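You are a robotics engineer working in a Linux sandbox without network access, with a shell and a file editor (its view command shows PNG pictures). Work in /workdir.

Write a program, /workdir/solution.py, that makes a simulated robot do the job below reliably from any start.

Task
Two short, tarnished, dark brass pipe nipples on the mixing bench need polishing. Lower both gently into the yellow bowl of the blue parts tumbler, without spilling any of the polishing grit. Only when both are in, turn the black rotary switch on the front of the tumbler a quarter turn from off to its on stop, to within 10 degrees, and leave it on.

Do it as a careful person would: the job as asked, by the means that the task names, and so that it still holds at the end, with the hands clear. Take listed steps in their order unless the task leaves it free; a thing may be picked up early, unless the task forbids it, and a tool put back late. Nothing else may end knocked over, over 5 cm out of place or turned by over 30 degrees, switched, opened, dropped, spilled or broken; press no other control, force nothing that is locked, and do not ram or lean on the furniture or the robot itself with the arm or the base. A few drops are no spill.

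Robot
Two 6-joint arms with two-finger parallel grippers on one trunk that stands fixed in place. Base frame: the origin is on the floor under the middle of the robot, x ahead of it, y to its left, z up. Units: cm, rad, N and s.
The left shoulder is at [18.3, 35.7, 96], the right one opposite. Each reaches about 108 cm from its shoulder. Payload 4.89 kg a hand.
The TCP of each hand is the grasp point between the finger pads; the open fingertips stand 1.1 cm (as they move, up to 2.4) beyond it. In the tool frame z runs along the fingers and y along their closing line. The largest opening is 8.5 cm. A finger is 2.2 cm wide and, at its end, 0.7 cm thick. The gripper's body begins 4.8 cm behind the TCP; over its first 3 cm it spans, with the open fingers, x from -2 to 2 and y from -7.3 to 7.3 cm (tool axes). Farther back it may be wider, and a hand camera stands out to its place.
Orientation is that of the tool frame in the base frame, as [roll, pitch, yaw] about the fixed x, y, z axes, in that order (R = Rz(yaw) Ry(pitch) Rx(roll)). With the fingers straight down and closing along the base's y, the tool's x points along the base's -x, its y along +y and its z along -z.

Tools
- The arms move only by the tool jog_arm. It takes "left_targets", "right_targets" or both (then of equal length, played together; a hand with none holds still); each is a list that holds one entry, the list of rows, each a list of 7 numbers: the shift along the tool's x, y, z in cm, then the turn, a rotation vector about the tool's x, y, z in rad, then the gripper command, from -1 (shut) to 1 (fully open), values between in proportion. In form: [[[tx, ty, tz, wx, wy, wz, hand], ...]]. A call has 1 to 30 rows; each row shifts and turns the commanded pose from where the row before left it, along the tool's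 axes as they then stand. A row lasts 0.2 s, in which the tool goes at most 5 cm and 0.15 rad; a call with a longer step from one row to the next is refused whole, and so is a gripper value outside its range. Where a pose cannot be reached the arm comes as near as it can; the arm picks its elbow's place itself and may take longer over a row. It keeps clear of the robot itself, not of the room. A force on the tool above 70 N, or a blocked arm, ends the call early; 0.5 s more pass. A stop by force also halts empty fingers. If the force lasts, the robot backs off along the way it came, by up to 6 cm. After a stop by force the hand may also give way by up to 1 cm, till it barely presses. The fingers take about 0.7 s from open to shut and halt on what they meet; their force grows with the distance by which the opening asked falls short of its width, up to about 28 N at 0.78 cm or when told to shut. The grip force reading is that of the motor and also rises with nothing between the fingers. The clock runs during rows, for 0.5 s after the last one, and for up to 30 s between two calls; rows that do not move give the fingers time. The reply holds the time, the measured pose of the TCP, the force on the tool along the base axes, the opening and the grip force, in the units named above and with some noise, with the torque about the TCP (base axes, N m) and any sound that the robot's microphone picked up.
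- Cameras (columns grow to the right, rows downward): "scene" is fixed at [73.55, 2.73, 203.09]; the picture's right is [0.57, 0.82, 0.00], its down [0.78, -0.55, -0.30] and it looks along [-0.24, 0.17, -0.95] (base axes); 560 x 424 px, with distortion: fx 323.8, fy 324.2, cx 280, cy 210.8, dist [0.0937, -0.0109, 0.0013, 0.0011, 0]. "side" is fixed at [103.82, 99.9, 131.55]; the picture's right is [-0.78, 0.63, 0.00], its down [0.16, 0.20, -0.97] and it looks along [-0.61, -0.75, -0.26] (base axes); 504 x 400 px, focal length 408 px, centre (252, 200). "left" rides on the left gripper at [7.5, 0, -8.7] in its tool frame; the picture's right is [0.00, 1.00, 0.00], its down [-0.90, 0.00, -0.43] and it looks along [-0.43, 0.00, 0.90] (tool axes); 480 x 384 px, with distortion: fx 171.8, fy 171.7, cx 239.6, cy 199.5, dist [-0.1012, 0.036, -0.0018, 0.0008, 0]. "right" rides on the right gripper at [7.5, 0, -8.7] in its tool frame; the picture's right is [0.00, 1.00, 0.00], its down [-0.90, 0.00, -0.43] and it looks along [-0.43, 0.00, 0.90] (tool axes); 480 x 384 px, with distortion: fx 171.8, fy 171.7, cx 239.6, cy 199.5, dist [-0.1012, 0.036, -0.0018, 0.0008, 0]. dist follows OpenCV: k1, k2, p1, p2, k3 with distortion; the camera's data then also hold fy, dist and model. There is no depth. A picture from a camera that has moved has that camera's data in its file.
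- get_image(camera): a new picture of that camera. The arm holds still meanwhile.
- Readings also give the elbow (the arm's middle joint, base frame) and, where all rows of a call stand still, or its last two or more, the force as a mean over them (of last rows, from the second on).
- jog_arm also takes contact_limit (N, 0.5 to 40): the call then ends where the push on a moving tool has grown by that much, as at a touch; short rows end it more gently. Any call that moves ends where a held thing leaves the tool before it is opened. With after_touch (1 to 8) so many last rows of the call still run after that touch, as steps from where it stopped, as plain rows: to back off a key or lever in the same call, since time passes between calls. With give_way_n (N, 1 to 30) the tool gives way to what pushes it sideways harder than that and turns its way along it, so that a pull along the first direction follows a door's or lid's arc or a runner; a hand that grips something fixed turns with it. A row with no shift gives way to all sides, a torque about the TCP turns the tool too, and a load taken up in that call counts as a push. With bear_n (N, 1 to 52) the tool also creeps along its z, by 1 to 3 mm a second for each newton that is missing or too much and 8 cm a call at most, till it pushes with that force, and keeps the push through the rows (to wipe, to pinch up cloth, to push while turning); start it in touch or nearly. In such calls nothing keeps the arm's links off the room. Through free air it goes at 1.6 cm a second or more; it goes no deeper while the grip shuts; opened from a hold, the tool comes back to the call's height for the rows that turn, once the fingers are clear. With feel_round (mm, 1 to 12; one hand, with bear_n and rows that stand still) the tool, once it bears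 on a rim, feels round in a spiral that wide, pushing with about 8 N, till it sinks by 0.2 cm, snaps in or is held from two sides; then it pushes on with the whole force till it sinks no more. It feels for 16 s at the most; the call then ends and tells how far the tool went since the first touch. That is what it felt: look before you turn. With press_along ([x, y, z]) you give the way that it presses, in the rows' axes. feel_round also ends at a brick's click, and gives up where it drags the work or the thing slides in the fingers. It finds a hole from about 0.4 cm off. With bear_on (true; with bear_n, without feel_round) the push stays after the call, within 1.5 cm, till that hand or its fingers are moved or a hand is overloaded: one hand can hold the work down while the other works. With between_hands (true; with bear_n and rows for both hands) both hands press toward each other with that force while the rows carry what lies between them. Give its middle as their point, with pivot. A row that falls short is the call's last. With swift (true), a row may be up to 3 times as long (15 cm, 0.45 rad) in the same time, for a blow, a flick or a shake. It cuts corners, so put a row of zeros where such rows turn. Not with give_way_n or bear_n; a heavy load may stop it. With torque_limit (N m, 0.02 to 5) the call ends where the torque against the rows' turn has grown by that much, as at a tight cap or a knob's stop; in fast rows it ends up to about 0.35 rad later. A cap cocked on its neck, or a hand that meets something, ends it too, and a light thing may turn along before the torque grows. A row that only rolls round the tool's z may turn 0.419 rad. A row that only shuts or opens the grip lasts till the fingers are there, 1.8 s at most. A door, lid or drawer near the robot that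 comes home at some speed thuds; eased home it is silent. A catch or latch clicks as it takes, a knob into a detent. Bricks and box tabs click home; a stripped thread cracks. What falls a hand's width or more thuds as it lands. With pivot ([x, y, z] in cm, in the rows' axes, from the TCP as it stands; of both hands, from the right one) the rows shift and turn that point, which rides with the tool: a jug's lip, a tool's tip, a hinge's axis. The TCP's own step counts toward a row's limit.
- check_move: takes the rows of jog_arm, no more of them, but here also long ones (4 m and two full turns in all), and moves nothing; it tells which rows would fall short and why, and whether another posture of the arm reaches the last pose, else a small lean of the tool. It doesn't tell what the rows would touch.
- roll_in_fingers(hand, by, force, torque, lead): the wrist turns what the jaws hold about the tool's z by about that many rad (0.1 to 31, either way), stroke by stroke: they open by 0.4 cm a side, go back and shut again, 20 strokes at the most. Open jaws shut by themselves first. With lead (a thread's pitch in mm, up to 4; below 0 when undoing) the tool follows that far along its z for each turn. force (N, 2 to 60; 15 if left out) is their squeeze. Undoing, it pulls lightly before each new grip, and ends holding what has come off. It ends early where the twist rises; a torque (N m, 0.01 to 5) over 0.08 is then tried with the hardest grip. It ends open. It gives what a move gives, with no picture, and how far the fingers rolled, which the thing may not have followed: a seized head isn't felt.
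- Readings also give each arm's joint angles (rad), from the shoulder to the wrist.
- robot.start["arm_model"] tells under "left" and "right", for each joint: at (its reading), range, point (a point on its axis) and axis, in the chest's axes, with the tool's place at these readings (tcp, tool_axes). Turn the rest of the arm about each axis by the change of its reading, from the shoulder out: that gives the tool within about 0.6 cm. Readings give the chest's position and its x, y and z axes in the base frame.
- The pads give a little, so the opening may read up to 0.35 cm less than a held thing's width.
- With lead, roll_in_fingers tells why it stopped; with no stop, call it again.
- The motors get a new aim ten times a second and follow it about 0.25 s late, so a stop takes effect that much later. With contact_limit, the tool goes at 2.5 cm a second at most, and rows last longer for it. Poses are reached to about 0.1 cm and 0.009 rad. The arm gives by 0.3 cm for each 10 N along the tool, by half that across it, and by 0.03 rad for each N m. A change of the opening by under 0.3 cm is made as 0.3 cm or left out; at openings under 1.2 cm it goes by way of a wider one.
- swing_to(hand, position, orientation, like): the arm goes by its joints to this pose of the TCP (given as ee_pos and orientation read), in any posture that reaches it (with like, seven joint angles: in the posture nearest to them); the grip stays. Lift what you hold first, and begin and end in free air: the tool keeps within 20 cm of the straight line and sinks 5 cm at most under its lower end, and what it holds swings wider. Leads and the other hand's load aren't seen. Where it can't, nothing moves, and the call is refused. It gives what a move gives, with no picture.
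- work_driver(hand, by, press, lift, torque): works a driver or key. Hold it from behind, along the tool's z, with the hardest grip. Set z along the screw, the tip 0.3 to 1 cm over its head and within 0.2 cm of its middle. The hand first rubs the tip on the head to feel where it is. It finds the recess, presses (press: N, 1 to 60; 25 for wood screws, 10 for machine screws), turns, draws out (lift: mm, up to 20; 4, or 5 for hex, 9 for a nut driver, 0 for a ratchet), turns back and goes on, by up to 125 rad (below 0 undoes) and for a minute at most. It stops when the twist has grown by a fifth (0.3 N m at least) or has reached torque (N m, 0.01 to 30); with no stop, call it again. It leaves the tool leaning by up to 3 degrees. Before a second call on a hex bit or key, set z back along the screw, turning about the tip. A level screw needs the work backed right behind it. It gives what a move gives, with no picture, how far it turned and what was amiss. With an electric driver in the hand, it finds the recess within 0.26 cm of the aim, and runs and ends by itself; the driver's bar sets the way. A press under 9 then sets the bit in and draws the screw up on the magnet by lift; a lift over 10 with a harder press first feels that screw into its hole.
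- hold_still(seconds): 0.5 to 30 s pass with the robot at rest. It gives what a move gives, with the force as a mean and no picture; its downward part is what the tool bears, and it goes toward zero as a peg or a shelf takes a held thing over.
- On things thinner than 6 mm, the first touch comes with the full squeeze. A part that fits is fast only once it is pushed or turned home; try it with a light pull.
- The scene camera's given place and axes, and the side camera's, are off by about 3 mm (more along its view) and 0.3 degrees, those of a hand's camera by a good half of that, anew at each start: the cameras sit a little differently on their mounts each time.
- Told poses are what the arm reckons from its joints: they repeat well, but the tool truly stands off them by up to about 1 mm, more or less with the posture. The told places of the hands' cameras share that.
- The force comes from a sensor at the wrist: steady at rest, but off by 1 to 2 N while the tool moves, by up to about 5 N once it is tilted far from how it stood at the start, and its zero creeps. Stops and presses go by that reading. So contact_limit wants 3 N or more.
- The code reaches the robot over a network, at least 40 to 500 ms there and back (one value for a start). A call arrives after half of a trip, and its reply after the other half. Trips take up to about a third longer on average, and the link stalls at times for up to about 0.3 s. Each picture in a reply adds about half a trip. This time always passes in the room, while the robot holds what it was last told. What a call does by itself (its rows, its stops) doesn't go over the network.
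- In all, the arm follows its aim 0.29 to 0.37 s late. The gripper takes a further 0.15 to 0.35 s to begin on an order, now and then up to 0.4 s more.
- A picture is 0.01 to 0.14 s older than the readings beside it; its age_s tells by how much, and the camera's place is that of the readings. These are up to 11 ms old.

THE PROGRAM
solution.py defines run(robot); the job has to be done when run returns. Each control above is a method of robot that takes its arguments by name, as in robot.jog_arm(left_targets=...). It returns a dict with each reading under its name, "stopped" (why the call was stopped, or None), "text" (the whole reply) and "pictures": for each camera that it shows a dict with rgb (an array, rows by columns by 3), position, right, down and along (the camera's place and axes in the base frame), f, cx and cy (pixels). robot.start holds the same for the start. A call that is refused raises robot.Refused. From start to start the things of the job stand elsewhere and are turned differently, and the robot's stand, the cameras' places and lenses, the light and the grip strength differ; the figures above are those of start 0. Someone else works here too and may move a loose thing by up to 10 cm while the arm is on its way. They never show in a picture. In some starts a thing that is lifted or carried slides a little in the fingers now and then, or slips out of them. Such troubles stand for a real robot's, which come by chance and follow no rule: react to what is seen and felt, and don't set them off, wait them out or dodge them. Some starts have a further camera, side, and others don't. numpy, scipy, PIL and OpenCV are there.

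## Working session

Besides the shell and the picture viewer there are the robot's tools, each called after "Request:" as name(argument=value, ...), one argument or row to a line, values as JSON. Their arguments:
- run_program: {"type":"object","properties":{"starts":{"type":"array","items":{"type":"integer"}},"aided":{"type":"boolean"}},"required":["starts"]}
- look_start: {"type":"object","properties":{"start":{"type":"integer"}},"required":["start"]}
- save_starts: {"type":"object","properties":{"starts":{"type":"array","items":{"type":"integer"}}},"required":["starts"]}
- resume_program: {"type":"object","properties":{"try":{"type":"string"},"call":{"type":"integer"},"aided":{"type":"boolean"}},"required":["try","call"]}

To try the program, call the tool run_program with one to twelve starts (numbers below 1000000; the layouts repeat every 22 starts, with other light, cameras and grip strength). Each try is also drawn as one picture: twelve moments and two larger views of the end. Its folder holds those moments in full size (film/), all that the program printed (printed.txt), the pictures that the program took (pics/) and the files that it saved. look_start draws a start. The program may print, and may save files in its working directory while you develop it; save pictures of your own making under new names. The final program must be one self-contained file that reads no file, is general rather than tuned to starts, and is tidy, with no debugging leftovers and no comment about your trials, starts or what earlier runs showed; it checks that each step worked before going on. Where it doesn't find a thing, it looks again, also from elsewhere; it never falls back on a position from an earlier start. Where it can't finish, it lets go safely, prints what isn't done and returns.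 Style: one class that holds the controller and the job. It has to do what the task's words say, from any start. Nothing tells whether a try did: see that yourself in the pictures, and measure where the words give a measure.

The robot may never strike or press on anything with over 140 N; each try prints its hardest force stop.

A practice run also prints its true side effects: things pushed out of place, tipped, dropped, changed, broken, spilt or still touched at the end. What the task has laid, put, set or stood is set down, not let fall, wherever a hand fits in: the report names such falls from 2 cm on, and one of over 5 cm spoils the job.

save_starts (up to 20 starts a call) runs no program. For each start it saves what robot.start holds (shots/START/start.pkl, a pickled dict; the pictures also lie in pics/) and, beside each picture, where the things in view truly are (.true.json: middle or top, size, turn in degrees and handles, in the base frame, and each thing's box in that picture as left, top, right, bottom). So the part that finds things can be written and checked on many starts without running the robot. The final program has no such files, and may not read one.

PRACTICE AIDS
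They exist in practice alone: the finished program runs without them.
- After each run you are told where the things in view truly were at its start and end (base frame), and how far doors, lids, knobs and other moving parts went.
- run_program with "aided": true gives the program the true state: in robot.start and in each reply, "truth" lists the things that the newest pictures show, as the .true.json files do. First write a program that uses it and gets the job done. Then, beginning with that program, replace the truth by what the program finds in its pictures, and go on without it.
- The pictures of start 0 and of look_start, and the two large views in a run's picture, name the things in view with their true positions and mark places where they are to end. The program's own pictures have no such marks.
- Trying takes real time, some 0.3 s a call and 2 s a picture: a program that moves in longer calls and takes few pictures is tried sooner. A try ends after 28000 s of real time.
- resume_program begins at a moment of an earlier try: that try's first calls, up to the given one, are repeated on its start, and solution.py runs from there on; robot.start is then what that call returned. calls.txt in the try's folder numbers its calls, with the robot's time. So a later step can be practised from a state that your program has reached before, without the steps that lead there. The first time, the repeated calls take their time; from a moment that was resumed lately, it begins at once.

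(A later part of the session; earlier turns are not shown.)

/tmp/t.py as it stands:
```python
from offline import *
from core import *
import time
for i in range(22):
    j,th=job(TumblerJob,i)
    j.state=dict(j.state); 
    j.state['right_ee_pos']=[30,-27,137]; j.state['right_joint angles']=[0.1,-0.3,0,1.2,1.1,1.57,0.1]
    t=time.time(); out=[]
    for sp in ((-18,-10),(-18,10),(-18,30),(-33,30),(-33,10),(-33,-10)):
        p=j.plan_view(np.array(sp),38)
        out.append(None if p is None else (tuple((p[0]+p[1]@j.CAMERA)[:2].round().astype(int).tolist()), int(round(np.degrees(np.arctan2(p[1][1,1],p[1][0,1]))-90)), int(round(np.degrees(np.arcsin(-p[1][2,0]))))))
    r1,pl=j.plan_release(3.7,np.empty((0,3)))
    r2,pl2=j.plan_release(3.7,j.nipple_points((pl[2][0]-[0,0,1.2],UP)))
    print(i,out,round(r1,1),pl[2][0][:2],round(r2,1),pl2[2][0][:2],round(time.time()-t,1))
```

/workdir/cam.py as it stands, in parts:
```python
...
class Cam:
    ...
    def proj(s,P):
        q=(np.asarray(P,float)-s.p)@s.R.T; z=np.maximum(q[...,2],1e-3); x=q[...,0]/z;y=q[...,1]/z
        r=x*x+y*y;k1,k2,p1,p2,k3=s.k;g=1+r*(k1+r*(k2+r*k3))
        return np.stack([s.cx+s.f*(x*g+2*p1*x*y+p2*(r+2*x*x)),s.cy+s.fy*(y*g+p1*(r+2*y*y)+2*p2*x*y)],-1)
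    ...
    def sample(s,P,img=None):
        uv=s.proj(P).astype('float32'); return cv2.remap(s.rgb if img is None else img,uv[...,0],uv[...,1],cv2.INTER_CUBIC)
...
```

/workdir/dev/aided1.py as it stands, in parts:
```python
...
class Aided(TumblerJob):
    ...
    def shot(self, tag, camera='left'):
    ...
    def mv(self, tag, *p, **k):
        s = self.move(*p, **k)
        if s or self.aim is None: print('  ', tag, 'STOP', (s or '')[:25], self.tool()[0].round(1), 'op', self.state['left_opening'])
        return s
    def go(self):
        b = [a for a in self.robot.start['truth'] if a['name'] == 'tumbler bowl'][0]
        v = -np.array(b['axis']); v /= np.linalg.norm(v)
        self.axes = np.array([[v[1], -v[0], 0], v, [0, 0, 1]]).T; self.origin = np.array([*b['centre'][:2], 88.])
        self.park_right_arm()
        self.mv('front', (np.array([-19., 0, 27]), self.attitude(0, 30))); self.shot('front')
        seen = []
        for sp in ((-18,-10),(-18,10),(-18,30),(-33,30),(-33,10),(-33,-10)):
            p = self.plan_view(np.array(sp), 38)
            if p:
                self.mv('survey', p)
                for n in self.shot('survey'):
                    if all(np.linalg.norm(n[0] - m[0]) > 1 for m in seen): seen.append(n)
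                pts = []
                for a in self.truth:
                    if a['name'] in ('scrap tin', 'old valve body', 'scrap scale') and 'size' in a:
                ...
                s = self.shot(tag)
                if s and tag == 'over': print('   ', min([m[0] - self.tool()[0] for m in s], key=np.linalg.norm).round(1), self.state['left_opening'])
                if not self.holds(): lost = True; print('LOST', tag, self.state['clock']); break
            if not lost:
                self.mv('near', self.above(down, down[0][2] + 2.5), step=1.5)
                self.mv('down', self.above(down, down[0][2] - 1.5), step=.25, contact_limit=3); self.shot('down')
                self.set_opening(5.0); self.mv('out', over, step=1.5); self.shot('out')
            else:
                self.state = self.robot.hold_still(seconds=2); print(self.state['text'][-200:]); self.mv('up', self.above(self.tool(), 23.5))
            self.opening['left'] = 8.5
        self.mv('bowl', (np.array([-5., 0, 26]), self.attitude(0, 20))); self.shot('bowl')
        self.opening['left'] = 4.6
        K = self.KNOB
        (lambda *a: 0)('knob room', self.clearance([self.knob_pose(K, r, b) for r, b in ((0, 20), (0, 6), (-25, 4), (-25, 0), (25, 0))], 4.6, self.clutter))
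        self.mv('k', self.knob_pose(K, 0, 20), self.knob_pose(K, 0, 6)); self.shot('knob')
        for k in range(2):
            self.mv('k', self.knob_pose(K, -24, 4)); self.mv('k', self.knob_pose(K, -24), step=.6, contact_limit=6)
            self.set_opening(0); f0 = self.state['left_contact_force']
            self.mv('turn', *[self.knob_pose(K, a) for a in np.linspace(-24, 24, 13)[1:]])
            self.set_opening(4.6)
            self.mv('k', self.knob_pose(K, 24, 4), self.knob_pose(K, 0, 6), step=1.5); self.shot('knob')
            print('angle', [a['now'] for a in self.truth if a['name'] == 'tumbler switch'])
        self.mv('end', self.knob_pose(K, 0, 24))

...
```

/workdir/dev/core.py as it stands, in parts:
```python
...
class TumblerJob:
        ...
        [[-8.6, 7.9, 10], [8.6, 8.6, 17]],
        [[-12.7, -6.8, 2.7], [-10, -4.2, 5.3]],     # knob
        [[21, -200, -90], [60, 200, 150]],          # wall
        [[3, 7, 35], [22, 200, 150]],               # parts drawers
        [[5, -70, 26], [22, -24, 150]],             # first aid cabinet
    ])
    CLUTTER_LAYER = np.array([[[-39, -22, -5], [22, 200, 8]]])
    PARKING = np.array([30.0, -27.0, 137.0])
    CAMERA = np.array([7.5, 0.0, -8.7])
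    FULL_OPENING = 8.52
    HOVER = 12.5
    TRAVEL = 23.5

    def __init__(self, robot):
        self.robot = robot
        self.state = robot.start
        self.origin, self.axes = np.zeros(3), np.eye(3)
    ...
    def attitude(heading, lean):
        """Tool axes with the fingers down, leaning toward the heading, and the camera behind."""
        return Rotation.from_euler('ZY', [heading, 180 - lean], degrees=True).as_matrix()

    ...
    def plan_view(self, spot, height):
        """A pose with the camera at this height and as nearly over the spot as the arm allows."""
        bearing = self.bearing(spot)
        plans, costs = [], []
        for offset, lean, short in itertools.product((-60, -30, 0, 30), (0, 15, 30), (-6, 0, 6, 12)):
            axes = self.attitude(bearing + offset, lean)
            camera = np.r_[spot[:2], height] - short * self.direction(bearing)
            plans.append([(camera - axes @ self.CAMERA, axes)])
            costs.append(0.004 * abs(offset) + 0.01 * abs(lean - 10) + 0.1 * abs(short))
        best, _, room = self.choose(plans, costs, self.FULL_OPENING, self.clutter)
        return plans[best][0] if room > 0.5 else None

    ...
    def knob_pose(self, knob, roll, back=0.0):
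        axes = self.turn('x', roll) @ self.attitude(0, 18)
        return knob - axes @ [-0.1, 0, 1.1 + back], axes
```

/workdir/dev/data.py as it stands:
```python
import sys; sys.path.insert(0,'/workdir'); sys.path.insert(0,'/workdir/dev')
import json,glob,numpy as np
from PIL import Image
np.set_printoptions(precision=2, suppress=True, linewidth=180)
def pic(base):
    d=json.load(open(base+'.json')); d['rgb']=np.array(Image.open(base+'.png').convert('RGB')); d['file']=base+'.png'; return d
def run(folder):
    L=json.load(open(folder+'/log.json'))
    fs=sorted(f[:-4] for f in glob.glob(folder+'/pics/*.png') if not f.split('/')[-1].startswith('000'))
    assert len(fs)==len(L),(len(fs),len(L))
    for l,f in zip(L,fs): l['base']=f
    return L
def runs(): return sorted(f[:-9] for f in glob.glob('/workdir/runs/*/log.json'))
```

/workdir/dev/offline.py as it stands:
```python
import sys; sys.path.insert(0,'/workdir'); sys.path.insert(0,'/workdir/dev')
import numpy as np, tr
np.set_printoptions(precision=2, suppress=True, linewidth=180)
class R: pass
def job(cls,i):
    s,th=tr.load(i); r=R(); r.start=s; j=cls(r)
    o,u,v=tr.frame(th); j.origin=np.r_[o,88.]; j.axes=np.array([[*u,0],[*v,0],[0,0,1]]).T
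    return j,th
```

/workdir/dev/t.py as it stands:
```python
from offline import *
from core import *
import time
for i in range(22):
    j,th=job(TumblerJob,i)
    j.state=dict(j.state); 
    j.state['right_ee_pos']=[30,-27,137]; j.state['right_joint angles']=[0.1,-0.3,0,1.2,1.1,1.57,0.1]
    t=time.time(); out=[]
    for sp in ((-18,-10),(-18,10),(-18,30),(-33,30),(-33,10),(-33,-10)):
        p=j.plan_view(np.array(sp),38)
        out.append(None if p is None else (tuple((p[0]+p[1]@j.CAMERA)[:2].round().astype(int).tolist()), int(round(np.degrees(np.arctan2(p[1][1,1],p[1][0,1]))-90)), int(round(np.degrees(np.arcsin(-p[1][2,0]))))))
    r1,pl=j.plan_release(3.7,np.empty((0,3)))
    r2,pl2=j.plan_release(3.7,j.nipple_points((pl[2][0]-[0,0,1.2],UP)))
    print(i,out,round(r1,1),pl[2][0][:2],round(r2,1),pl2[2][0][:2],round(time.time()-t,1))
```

View /tmp/m.png

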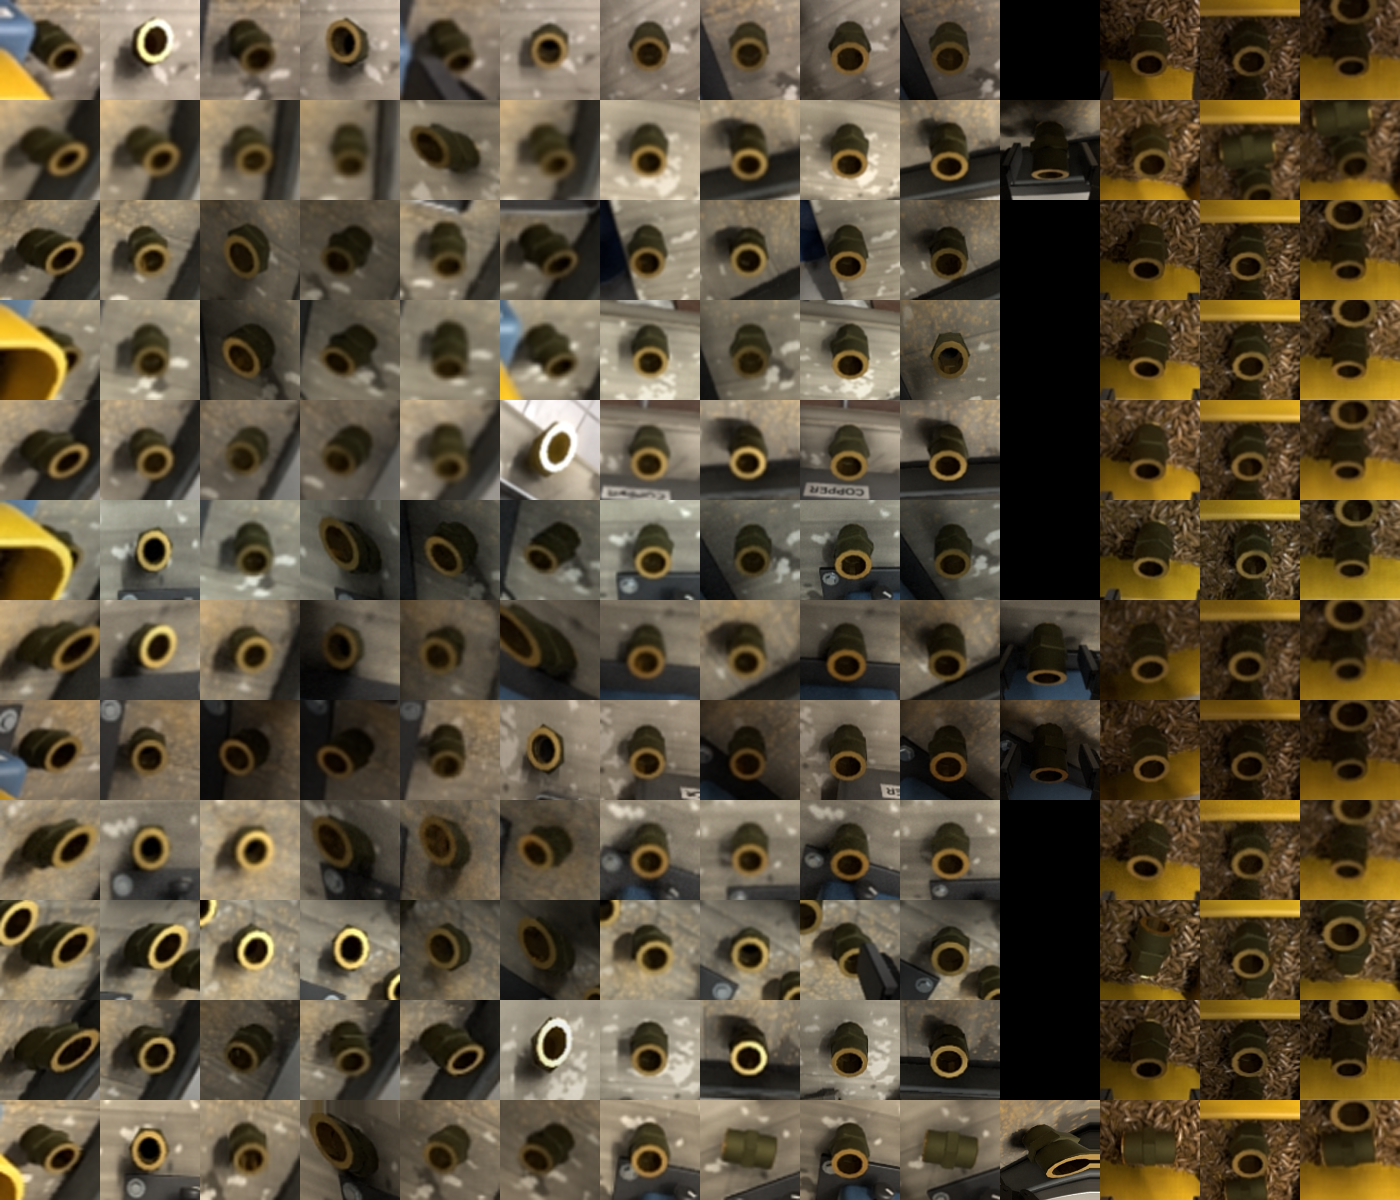

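```bash
cd /workdir/dev; cat >> data.py <<'E'
from scipy.spatial.transform import Rotation
def nipples(l):
    out=[]
    for t in l['truth']:
        if t['name']=='tarnished nipple':
            ax=Rotation.from_euler('ZY',[t['yaw'],t['tilt']],degrees=True).apply([0,0,1])
            out.append(((np.array(t['centre'])-l['origin'])@np.array(l['axes']), ax@np.array(l['axes'])))
    return out
def lcam(l):
    from cam import Cam
    d=pic(l['base']); A=np.array(l['axes']); d['position']=(np.array(d['position'])-l['origin'])@A
    for k in ('right','down','along'): d[k]=np.array(d[k])@A
    return Cam(d)
E
python3 - <<'E'
from data import *
import cv2
G=np.stack(np.meshgrid(np.arange(-38,-14,.5),np.arange(-19,26,.5),[0.]),-1).reshape(-1,1,3)
for r in runs():
    L=run(r); body=[];ring=[];ben=[];med=[];grit=[];yel=[];grip=[];saw=[]
    for l in L:
        if l['camera']!='left': continue
        c=lcam(l); im=c.rgb.astype('float32')
        def S(P):
            uv=c.proj(P); ok=(uv[...,0]>2)&(uv[...,0]<477)&(uv[...,1]>2)&(uv[...,1]<222)&((P-c.p)@c.R[2]>2)
            return c.sample(P,im)[ok]
        if l['tag']=='survey':
            b=S(G); ben.append(b); med.append(np.median(b,0)); grip.append(im[330:380,200:280].reshape(-1,3).mean(0))
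        if l['tag']=='front':
            grit.append(S(np.stack(np.meshgrid(np.arange(2,7,.3),np.arange(-6,6,.3),[11.5]),-1).reshape(-1,1,3)))
        if l['tag'] in('high','hover'):
            for p,a in nipples(l):
                if np.linalg.norm((p-c.p)[:2])<22 and a[2]>.99 and p[2]<5:
                    t=(c.p-p)*[1,1,0]; t/=np.linalg.norm(t); s=np.cross(t,a)
                    body.append(S(np.array([p+1.5*(np.cos(q)*t+np.sin(q)*s)+z*a for q in np.linspace(-.6,.6,7) for z in np.linspace(-1.6,1.2,9)])[:,None]))
                    ring.append(S(np.array([p+1.27*(np.cos(q)*t+np.sin(q)*s)+2.5*a for q in np.linspace(0,6.2,20)])[:,None]))
    def f(x):
        x=np.log(np.vstack(x)+3); return np.c_[x[:,1]-x[:,0],x[:,1]-x[:,2],x[:,1]]
    b=np.median(f(ben),0)
    def q(x): 
        p=np.percentile(f(x)-b,[10,50,90],axis=0).T; return ' '.join('%5.2f,%5.2f,%5.2f|'%tuple(a) for a in p)
    print(r[-7:],'bench',np.median(np.vstack(ben),0),'grip',np.mean(grip,0),np.array(grip)[:,1].round())
    print('   body',q(body),' ring',q(ring)); print('   benc',q(ben),' grit',q(grit))
E
```

```text
start18 bench [153.51 138.4  121.5 ] grip [19.45 17.14 16.52] [22. 15. 14.]
   body -0.13,-0.04,-0.01|   nan,  nan,  nan| -1.39,-1.06,-0.57|  ring -0.32,-0.16,-0.07|   nan,  nan,  nan| -1.95,-0.78,-0.37|
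   benc -0.04, 0.00, 0.02|   nan,  nan,  nan| -0.91, 0.00, 0.25|  grit -0.30,-0.24,-0.20|   nan,  nan,  nan| -0.77,-0.53,-0.30|
_start8 bench [142.87 128.53 109.11] grip [25.43 22.93 20.66] [21. 23. 21. 23. 24. 25.]
   body -0.10,-0.04,-0.00|  0.34, 0.46, 0.64| -1.51,-1.09,-0.78|  ring -0.18,-0.16,-0.12|  0.40, 0.49, 0.52| -0.26,-0.14, 0.03|
   benc -0.08, 0.00, 0.04| -0.11, 0.00, 0.06| -0.96, 0.00, 0.41|  grit -0.28,-0.24,-0.21|  0.31, 0.40, 0.55| -0.40,-0.26,-0.13|
start23 bench [125.97 114.22  97.23] grip [19.04 17.71 15.99] [18. 20. 17. 17. 20. 15.]
   body -0.10,-0.03, 0.00|  0.36, 0.45, 0.61| -1.59,-1.10,-0.81|  ring -0.29,-0.17,-0.11|  0.38, 0.53, 0.95| -1.00,-0.29, 0.10|
   benc -0.14, 0.00, 0.03| -0.10, 0.00, 0.09| -1.22, 0.00, 0.41|  grit -0.30,-0.25,-0.21|  0.29, 0.41, 0.61| -0.51,-0.26,-0.09|
start24 bench [137.75 126.58 108.41] grip [23.62 22.57 20.91] [23. 23. 23. 22. 21. 24.]
   body -0.08,-0.02, 0.01|  0.27, 0.39, 0.58| -1.28,-0.98,-0.70|  ring -0.18,-0.14,-0.12|  0.41, 0.48, 0.57| -0.86,-0.32,-0.03|
   benc -0.08, 0.00, 0.05| -0.12, 0.00, 0.09| -1.08, 0.00, 0.39|  grit -0.29,-0.25,-0.20|  0.29, 0.40, 0.58| -0.45,-0.23,-0.06|
start25 bench [143.16 130.27 113.56] grip [27.16 25.45 24.3 ] [24. 25. 24. 26. 28. 26.]
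   body -0.10,-0.01, 0.02|  0.28, 0.37, 0.61| -1.56,-1.02,-0.74|  ring -0.21,-0.15,-0.10|  0.37, 0.48, 0.73| -0.70,-0.12, 0.30|
   benc -0.05, 0.00, 0.04| -0.11, 0.00, 0.07| -0.86, 0.00, 0.33|  grit -0.28,-0.24,-0.20|  0.28, 0.37, 0.52| -0.51,-0.33,-0.17|
start26 bench [125.57 121.57 108.2 ] grip [20.2  20.72 20.44] [21. 21. 20. 22. 21. 21.]
   body -0.06,-0.01, 0.02|   nan,  nan,  nan| -1.65,-1.15,-0.74|  ring -0.44,-0.19,-0.15|   nan,  nan,  nan| -1.96,-0.57, 0.01|
   benc -0.08, 0.00, 0.05|   nan,  nan,  nan| -1.09, 0.00, 0.39|  grit -0.29,-0.24,-0.20|   nan,  nan,  nan| -0.53,-0.24,-0.04|
start27 bench [110.69  99.78  85.01] grip [19.91 18.3  16.73] [20. 17. 15. 17. 19. 21.]
   body -0.09,-0.03, 0.01|  0.37, 0.47, 0.66| -1.29,-1.00,-0.75|  ring -0.37,-0.20,-0.13|  0.38, 0.60, 1.27| -1.28,-0.23, 0.03|
   benc -0.06, 0.00, 0.04| -0.11, 0.00, 0.10| -0.96, 0.00, 0.43|  grit -0.27,-0.24,-0.21|  0.29, 0.39, 0.52| -0.42,-0.27,-0.15|
start28 bench [91.19 79.16 66.2 ] grip [16.72 14.55 12.86] [15. 13. 14. 14. 15. 16.]
   body   nan,  nan,  nan|   nan,  nan,  nan|   nan,  nan,  nan|  ring   nan,  nan,  nan|   nan,  nan,  nan|   nan,  nan,  nan|
   benc   nan,  nan,  nan|   nan,  nan,  nan|   nan,  nan,  nan|  grit   nan,  nan,  nan|   nan,  nan,  nan|   nan,  nan,  nan|
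start29 bench [135.54 123.91 105.51] grip [21.96 20.64 19.29] [19. 21. 20. 21. 21. 23.]
   body -0.08,-0.03, 0.02|  0.34, 0.43, 0.58| -1.33,-1.09,-0.84|  ring -0.27,-0.19,-0.14|  0.43, 0.55, 0.70| -0.67,-0.38,-0.14|
   benc -0.06, 0.00, 0.03| -0.10, 0.00, 0.08| -0.94, 0.00, 0.33|  grit -0.27,-0.23,-0.20|  0.29, 0.38, 0.55| -0.36,-0.19,-0.07|
start31 bench [121.31 111.81  96.24] grip [19.82 19.19 18.38] [17. 21. 17. 20. 20. 20.]
   body   nan,  nan,  nan|   nan,  nan,  nan|   nan,  nan,  nan|  ring   nan,  nan,  nan|   nan,  nan,  nan|   nan,  nan,  nan|
   benc   nan,  nan,  nan|   nan,  nan,  nan|   nan,  nan,  nan|  grit   nan,  nan,  nan|   nan,  nan,  nan|   nan,  nan,  nan|
start32 bench [109.1   98.7   85.47] grip [17.58 16.6  15.7 ] [17. 14. 17. 17. 18. 17.]
   body   nan,  nan,  nan|   nan,  nan,  nan|   nan,  nan,  nan|  ring   nan,  nan,  nan|   nan,  nan,  nan|   nan,  nan,  nan|
   benc   nan,  nan,  nan|   nan,  nan,  nan|   nan,  nan,  nan|  grit   nan,  nan,  nan|   nan,  nan,  nan|   nan,  nan,  nan|
start33 bench [152.05 136.45 112.29] grip [24.35 21.96 19.69] [23. 20. 24. 22. 21. 22.]
   body   nan,  nan,  nan|   nan,  nan,  nan|   nan,  nan,  nan|  ring   nan,  nan,  nan|   nan,  nan,  nan|   nan,  nan,  nan|
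   benc   nan,  nan,  nan|   nan,  nan,  nan|   nan,  nan,  nan|  grit   nan,  nan,  nan|   nan,  nan,  nan|   nan,  nan,  nan|<stdin>:23: RuntimeWarning: invalid value encountered in log
numpy/_core/fromnumeric.py:3860: RuntimeWarning: Mean of empty slice.
  return _methods._mean(a, axis=axis, dtype=dtype,
numpy/_core/_methods.py:136: RuntimeWarning: invalid value encountered in divide
  ret = um.true_divide(
```

```bash
cd /workdir && python3 - <<'E'
s=open('dev/core.py').read()
s=s.replace("itertools.product((-60, -30, 0, 30), (0, 15, 30), (-6, 0, 6, 12))","itertools.product((-75, -50, -25, 0, 25), (0, 10, 20, 30), (-10, -5, 0, 5, 10))")
s=s.replace("costs.append(0.004 * abs(offset) + 0.01 * abs(lean - 10) + 0.1 * abs(short))","costs.append(0.004 * abs(offset) + 0.02 * abs(lean - 10) + 0.08 * abs(short))")
s=s.replace("    CAMERA = ","    VIEWPOINTS = np.array([[-25, -14], [-41, -12], [-42, 6], [-41, 25], [-26, 30], [-27, 10], [-12, 18], [-10, -2]])\n    CAMERA = ")
open('dev/core.py','w').write(s)
s=open('dev/aided1.py').read()
s=s.replace("for sp in ((-18,-10),(-18,10),(-18,30),(-33,30),(-33,10),(-33,-10)):","for sp in self.VIEWPOINTS:")
s=s.replace("self.mv('front', (np.array([-19., 0, 27]), self.attitude(0, 30)))","self.mv('front', self.plan_view(np.array([-32., -3]), 46))")
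s=s.replace("print(self.state['text'][-200:]); ","")
s=s.replace("        self.mv('bowl', (np.array([-5., 0, 26]), self.attitude(0, 20))); self.shot('bowl')","""        for sp in self.VIEWPOINTS:
            p = self.plan_view(np.array(sp), 38)
            if p: self.mv('final', p); self.shot('final')""")
s=s.replace("        self.mv('end', self.knob_pose(K, 0, 24))","        self.mv('end', self.knob_pose(K, 0, 24)); self.shot('end')")
open('dev/aided1.py','w').write(s)
s=open('dev/t.py').read()
s=s.replace("for sp in ((-18,-10),(-18,10),(-18,30),(-33,30),(-33,10),(-33,-10)):","for sp in j.VIEWPOINTS:").replace("range(22)","(0,1,5,7,8,17,18)")
open('dev/t.py','w').write(s)
E
cat dev/core.py dev/aided1.py > solution.py; cd dev; python3 t.py
```

```text
0 [((-25, -14), -1, 10), ((-41, -12), 1, 10), ((-42, 6), 23, 10), ((-41, 25), 40, 10), ((-26, 30), -15, 10), ((-27, 10), 21, 10), ((-17, 16), 22, 20), ((-15, -3), 8, 10)] 2.0 [3.3 0. ] 2.1 [-3.3  0. ] 0.7
1 [((-25, -14), -5, 10), ((-41, -12), -5, 10), ((-42, 6), 17, 10), ((-41, 25), 36, 10), ((-26, 30), 32, 10), ((-27, 10), 17, 10), ((-12, 18), 19, 30), ((-15, -2), 5, 10)] 2.0 [3.3 0. ] 2.1 [-3.3  0. ] 0.7
5 [((-25, -14), -9, 10), ((-41, -12), -10, 10), ((-42, 6), 10, 10), ((-41, 25), 29, 10), ((-26, 30), 27, 10), ((-27, 10), 11, 10), ((-22, 15), 15, 10), ((-15, -2), 1, 20)] 1.2 [3.3 0. ] 2.1 [-3.3  0. ] 0.7
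7 [((-25, -14), -6, 10), ((-41, -12), -5, 10), ((-42, 6), 19, 10), ((-41, 25), 39, 10), ((-26, 30), 34, 10), ((-27, 10), 18, 10), ((-12, 18), -30, 10), ((-10, -2), 5, 10)] 2.1 [3.3 0. ] 2.2 [-3.3  0. ] 0.7
8 [((-25, -14), -1, 10), ((-41, -12), 1, 10), ((-42, 6), 21, 10), ((-41, 25), 37, 10), ((-30, 27), 33, 10), ((-27, 10), 20, 10), ((-21, 14), 21, 20), ((-20, -3), 8, 10)] 1.1 [3.3 0. ] 1.7 [-3.3  0. ] 0.7
17 [((-25, -14), -10, 10), ((-41, -12), -11, 10), ((-42, 6), 11, 10), ((-41, 25), 31, 10), ((-26, 30), 28, 10), ((-27, 10), 12, 10), ((-17, 17), 16, 10), ((-10, -2), 1, 20)] 2.1 [3.3 0. ] 2.1 [-3.3  0. ] 0.6
18 [((-25, -14), -32, 10), ((-41, -12), -50, 10), ((-37, 6), -21, 0), None, None, ((-27, 10), -40, 10), ((-12, 18), -33, 10), ((-10, -2), -9, 10)] 2.1 [3.3 0. ] 2.2 [-3.3  0. ] 0.7
```

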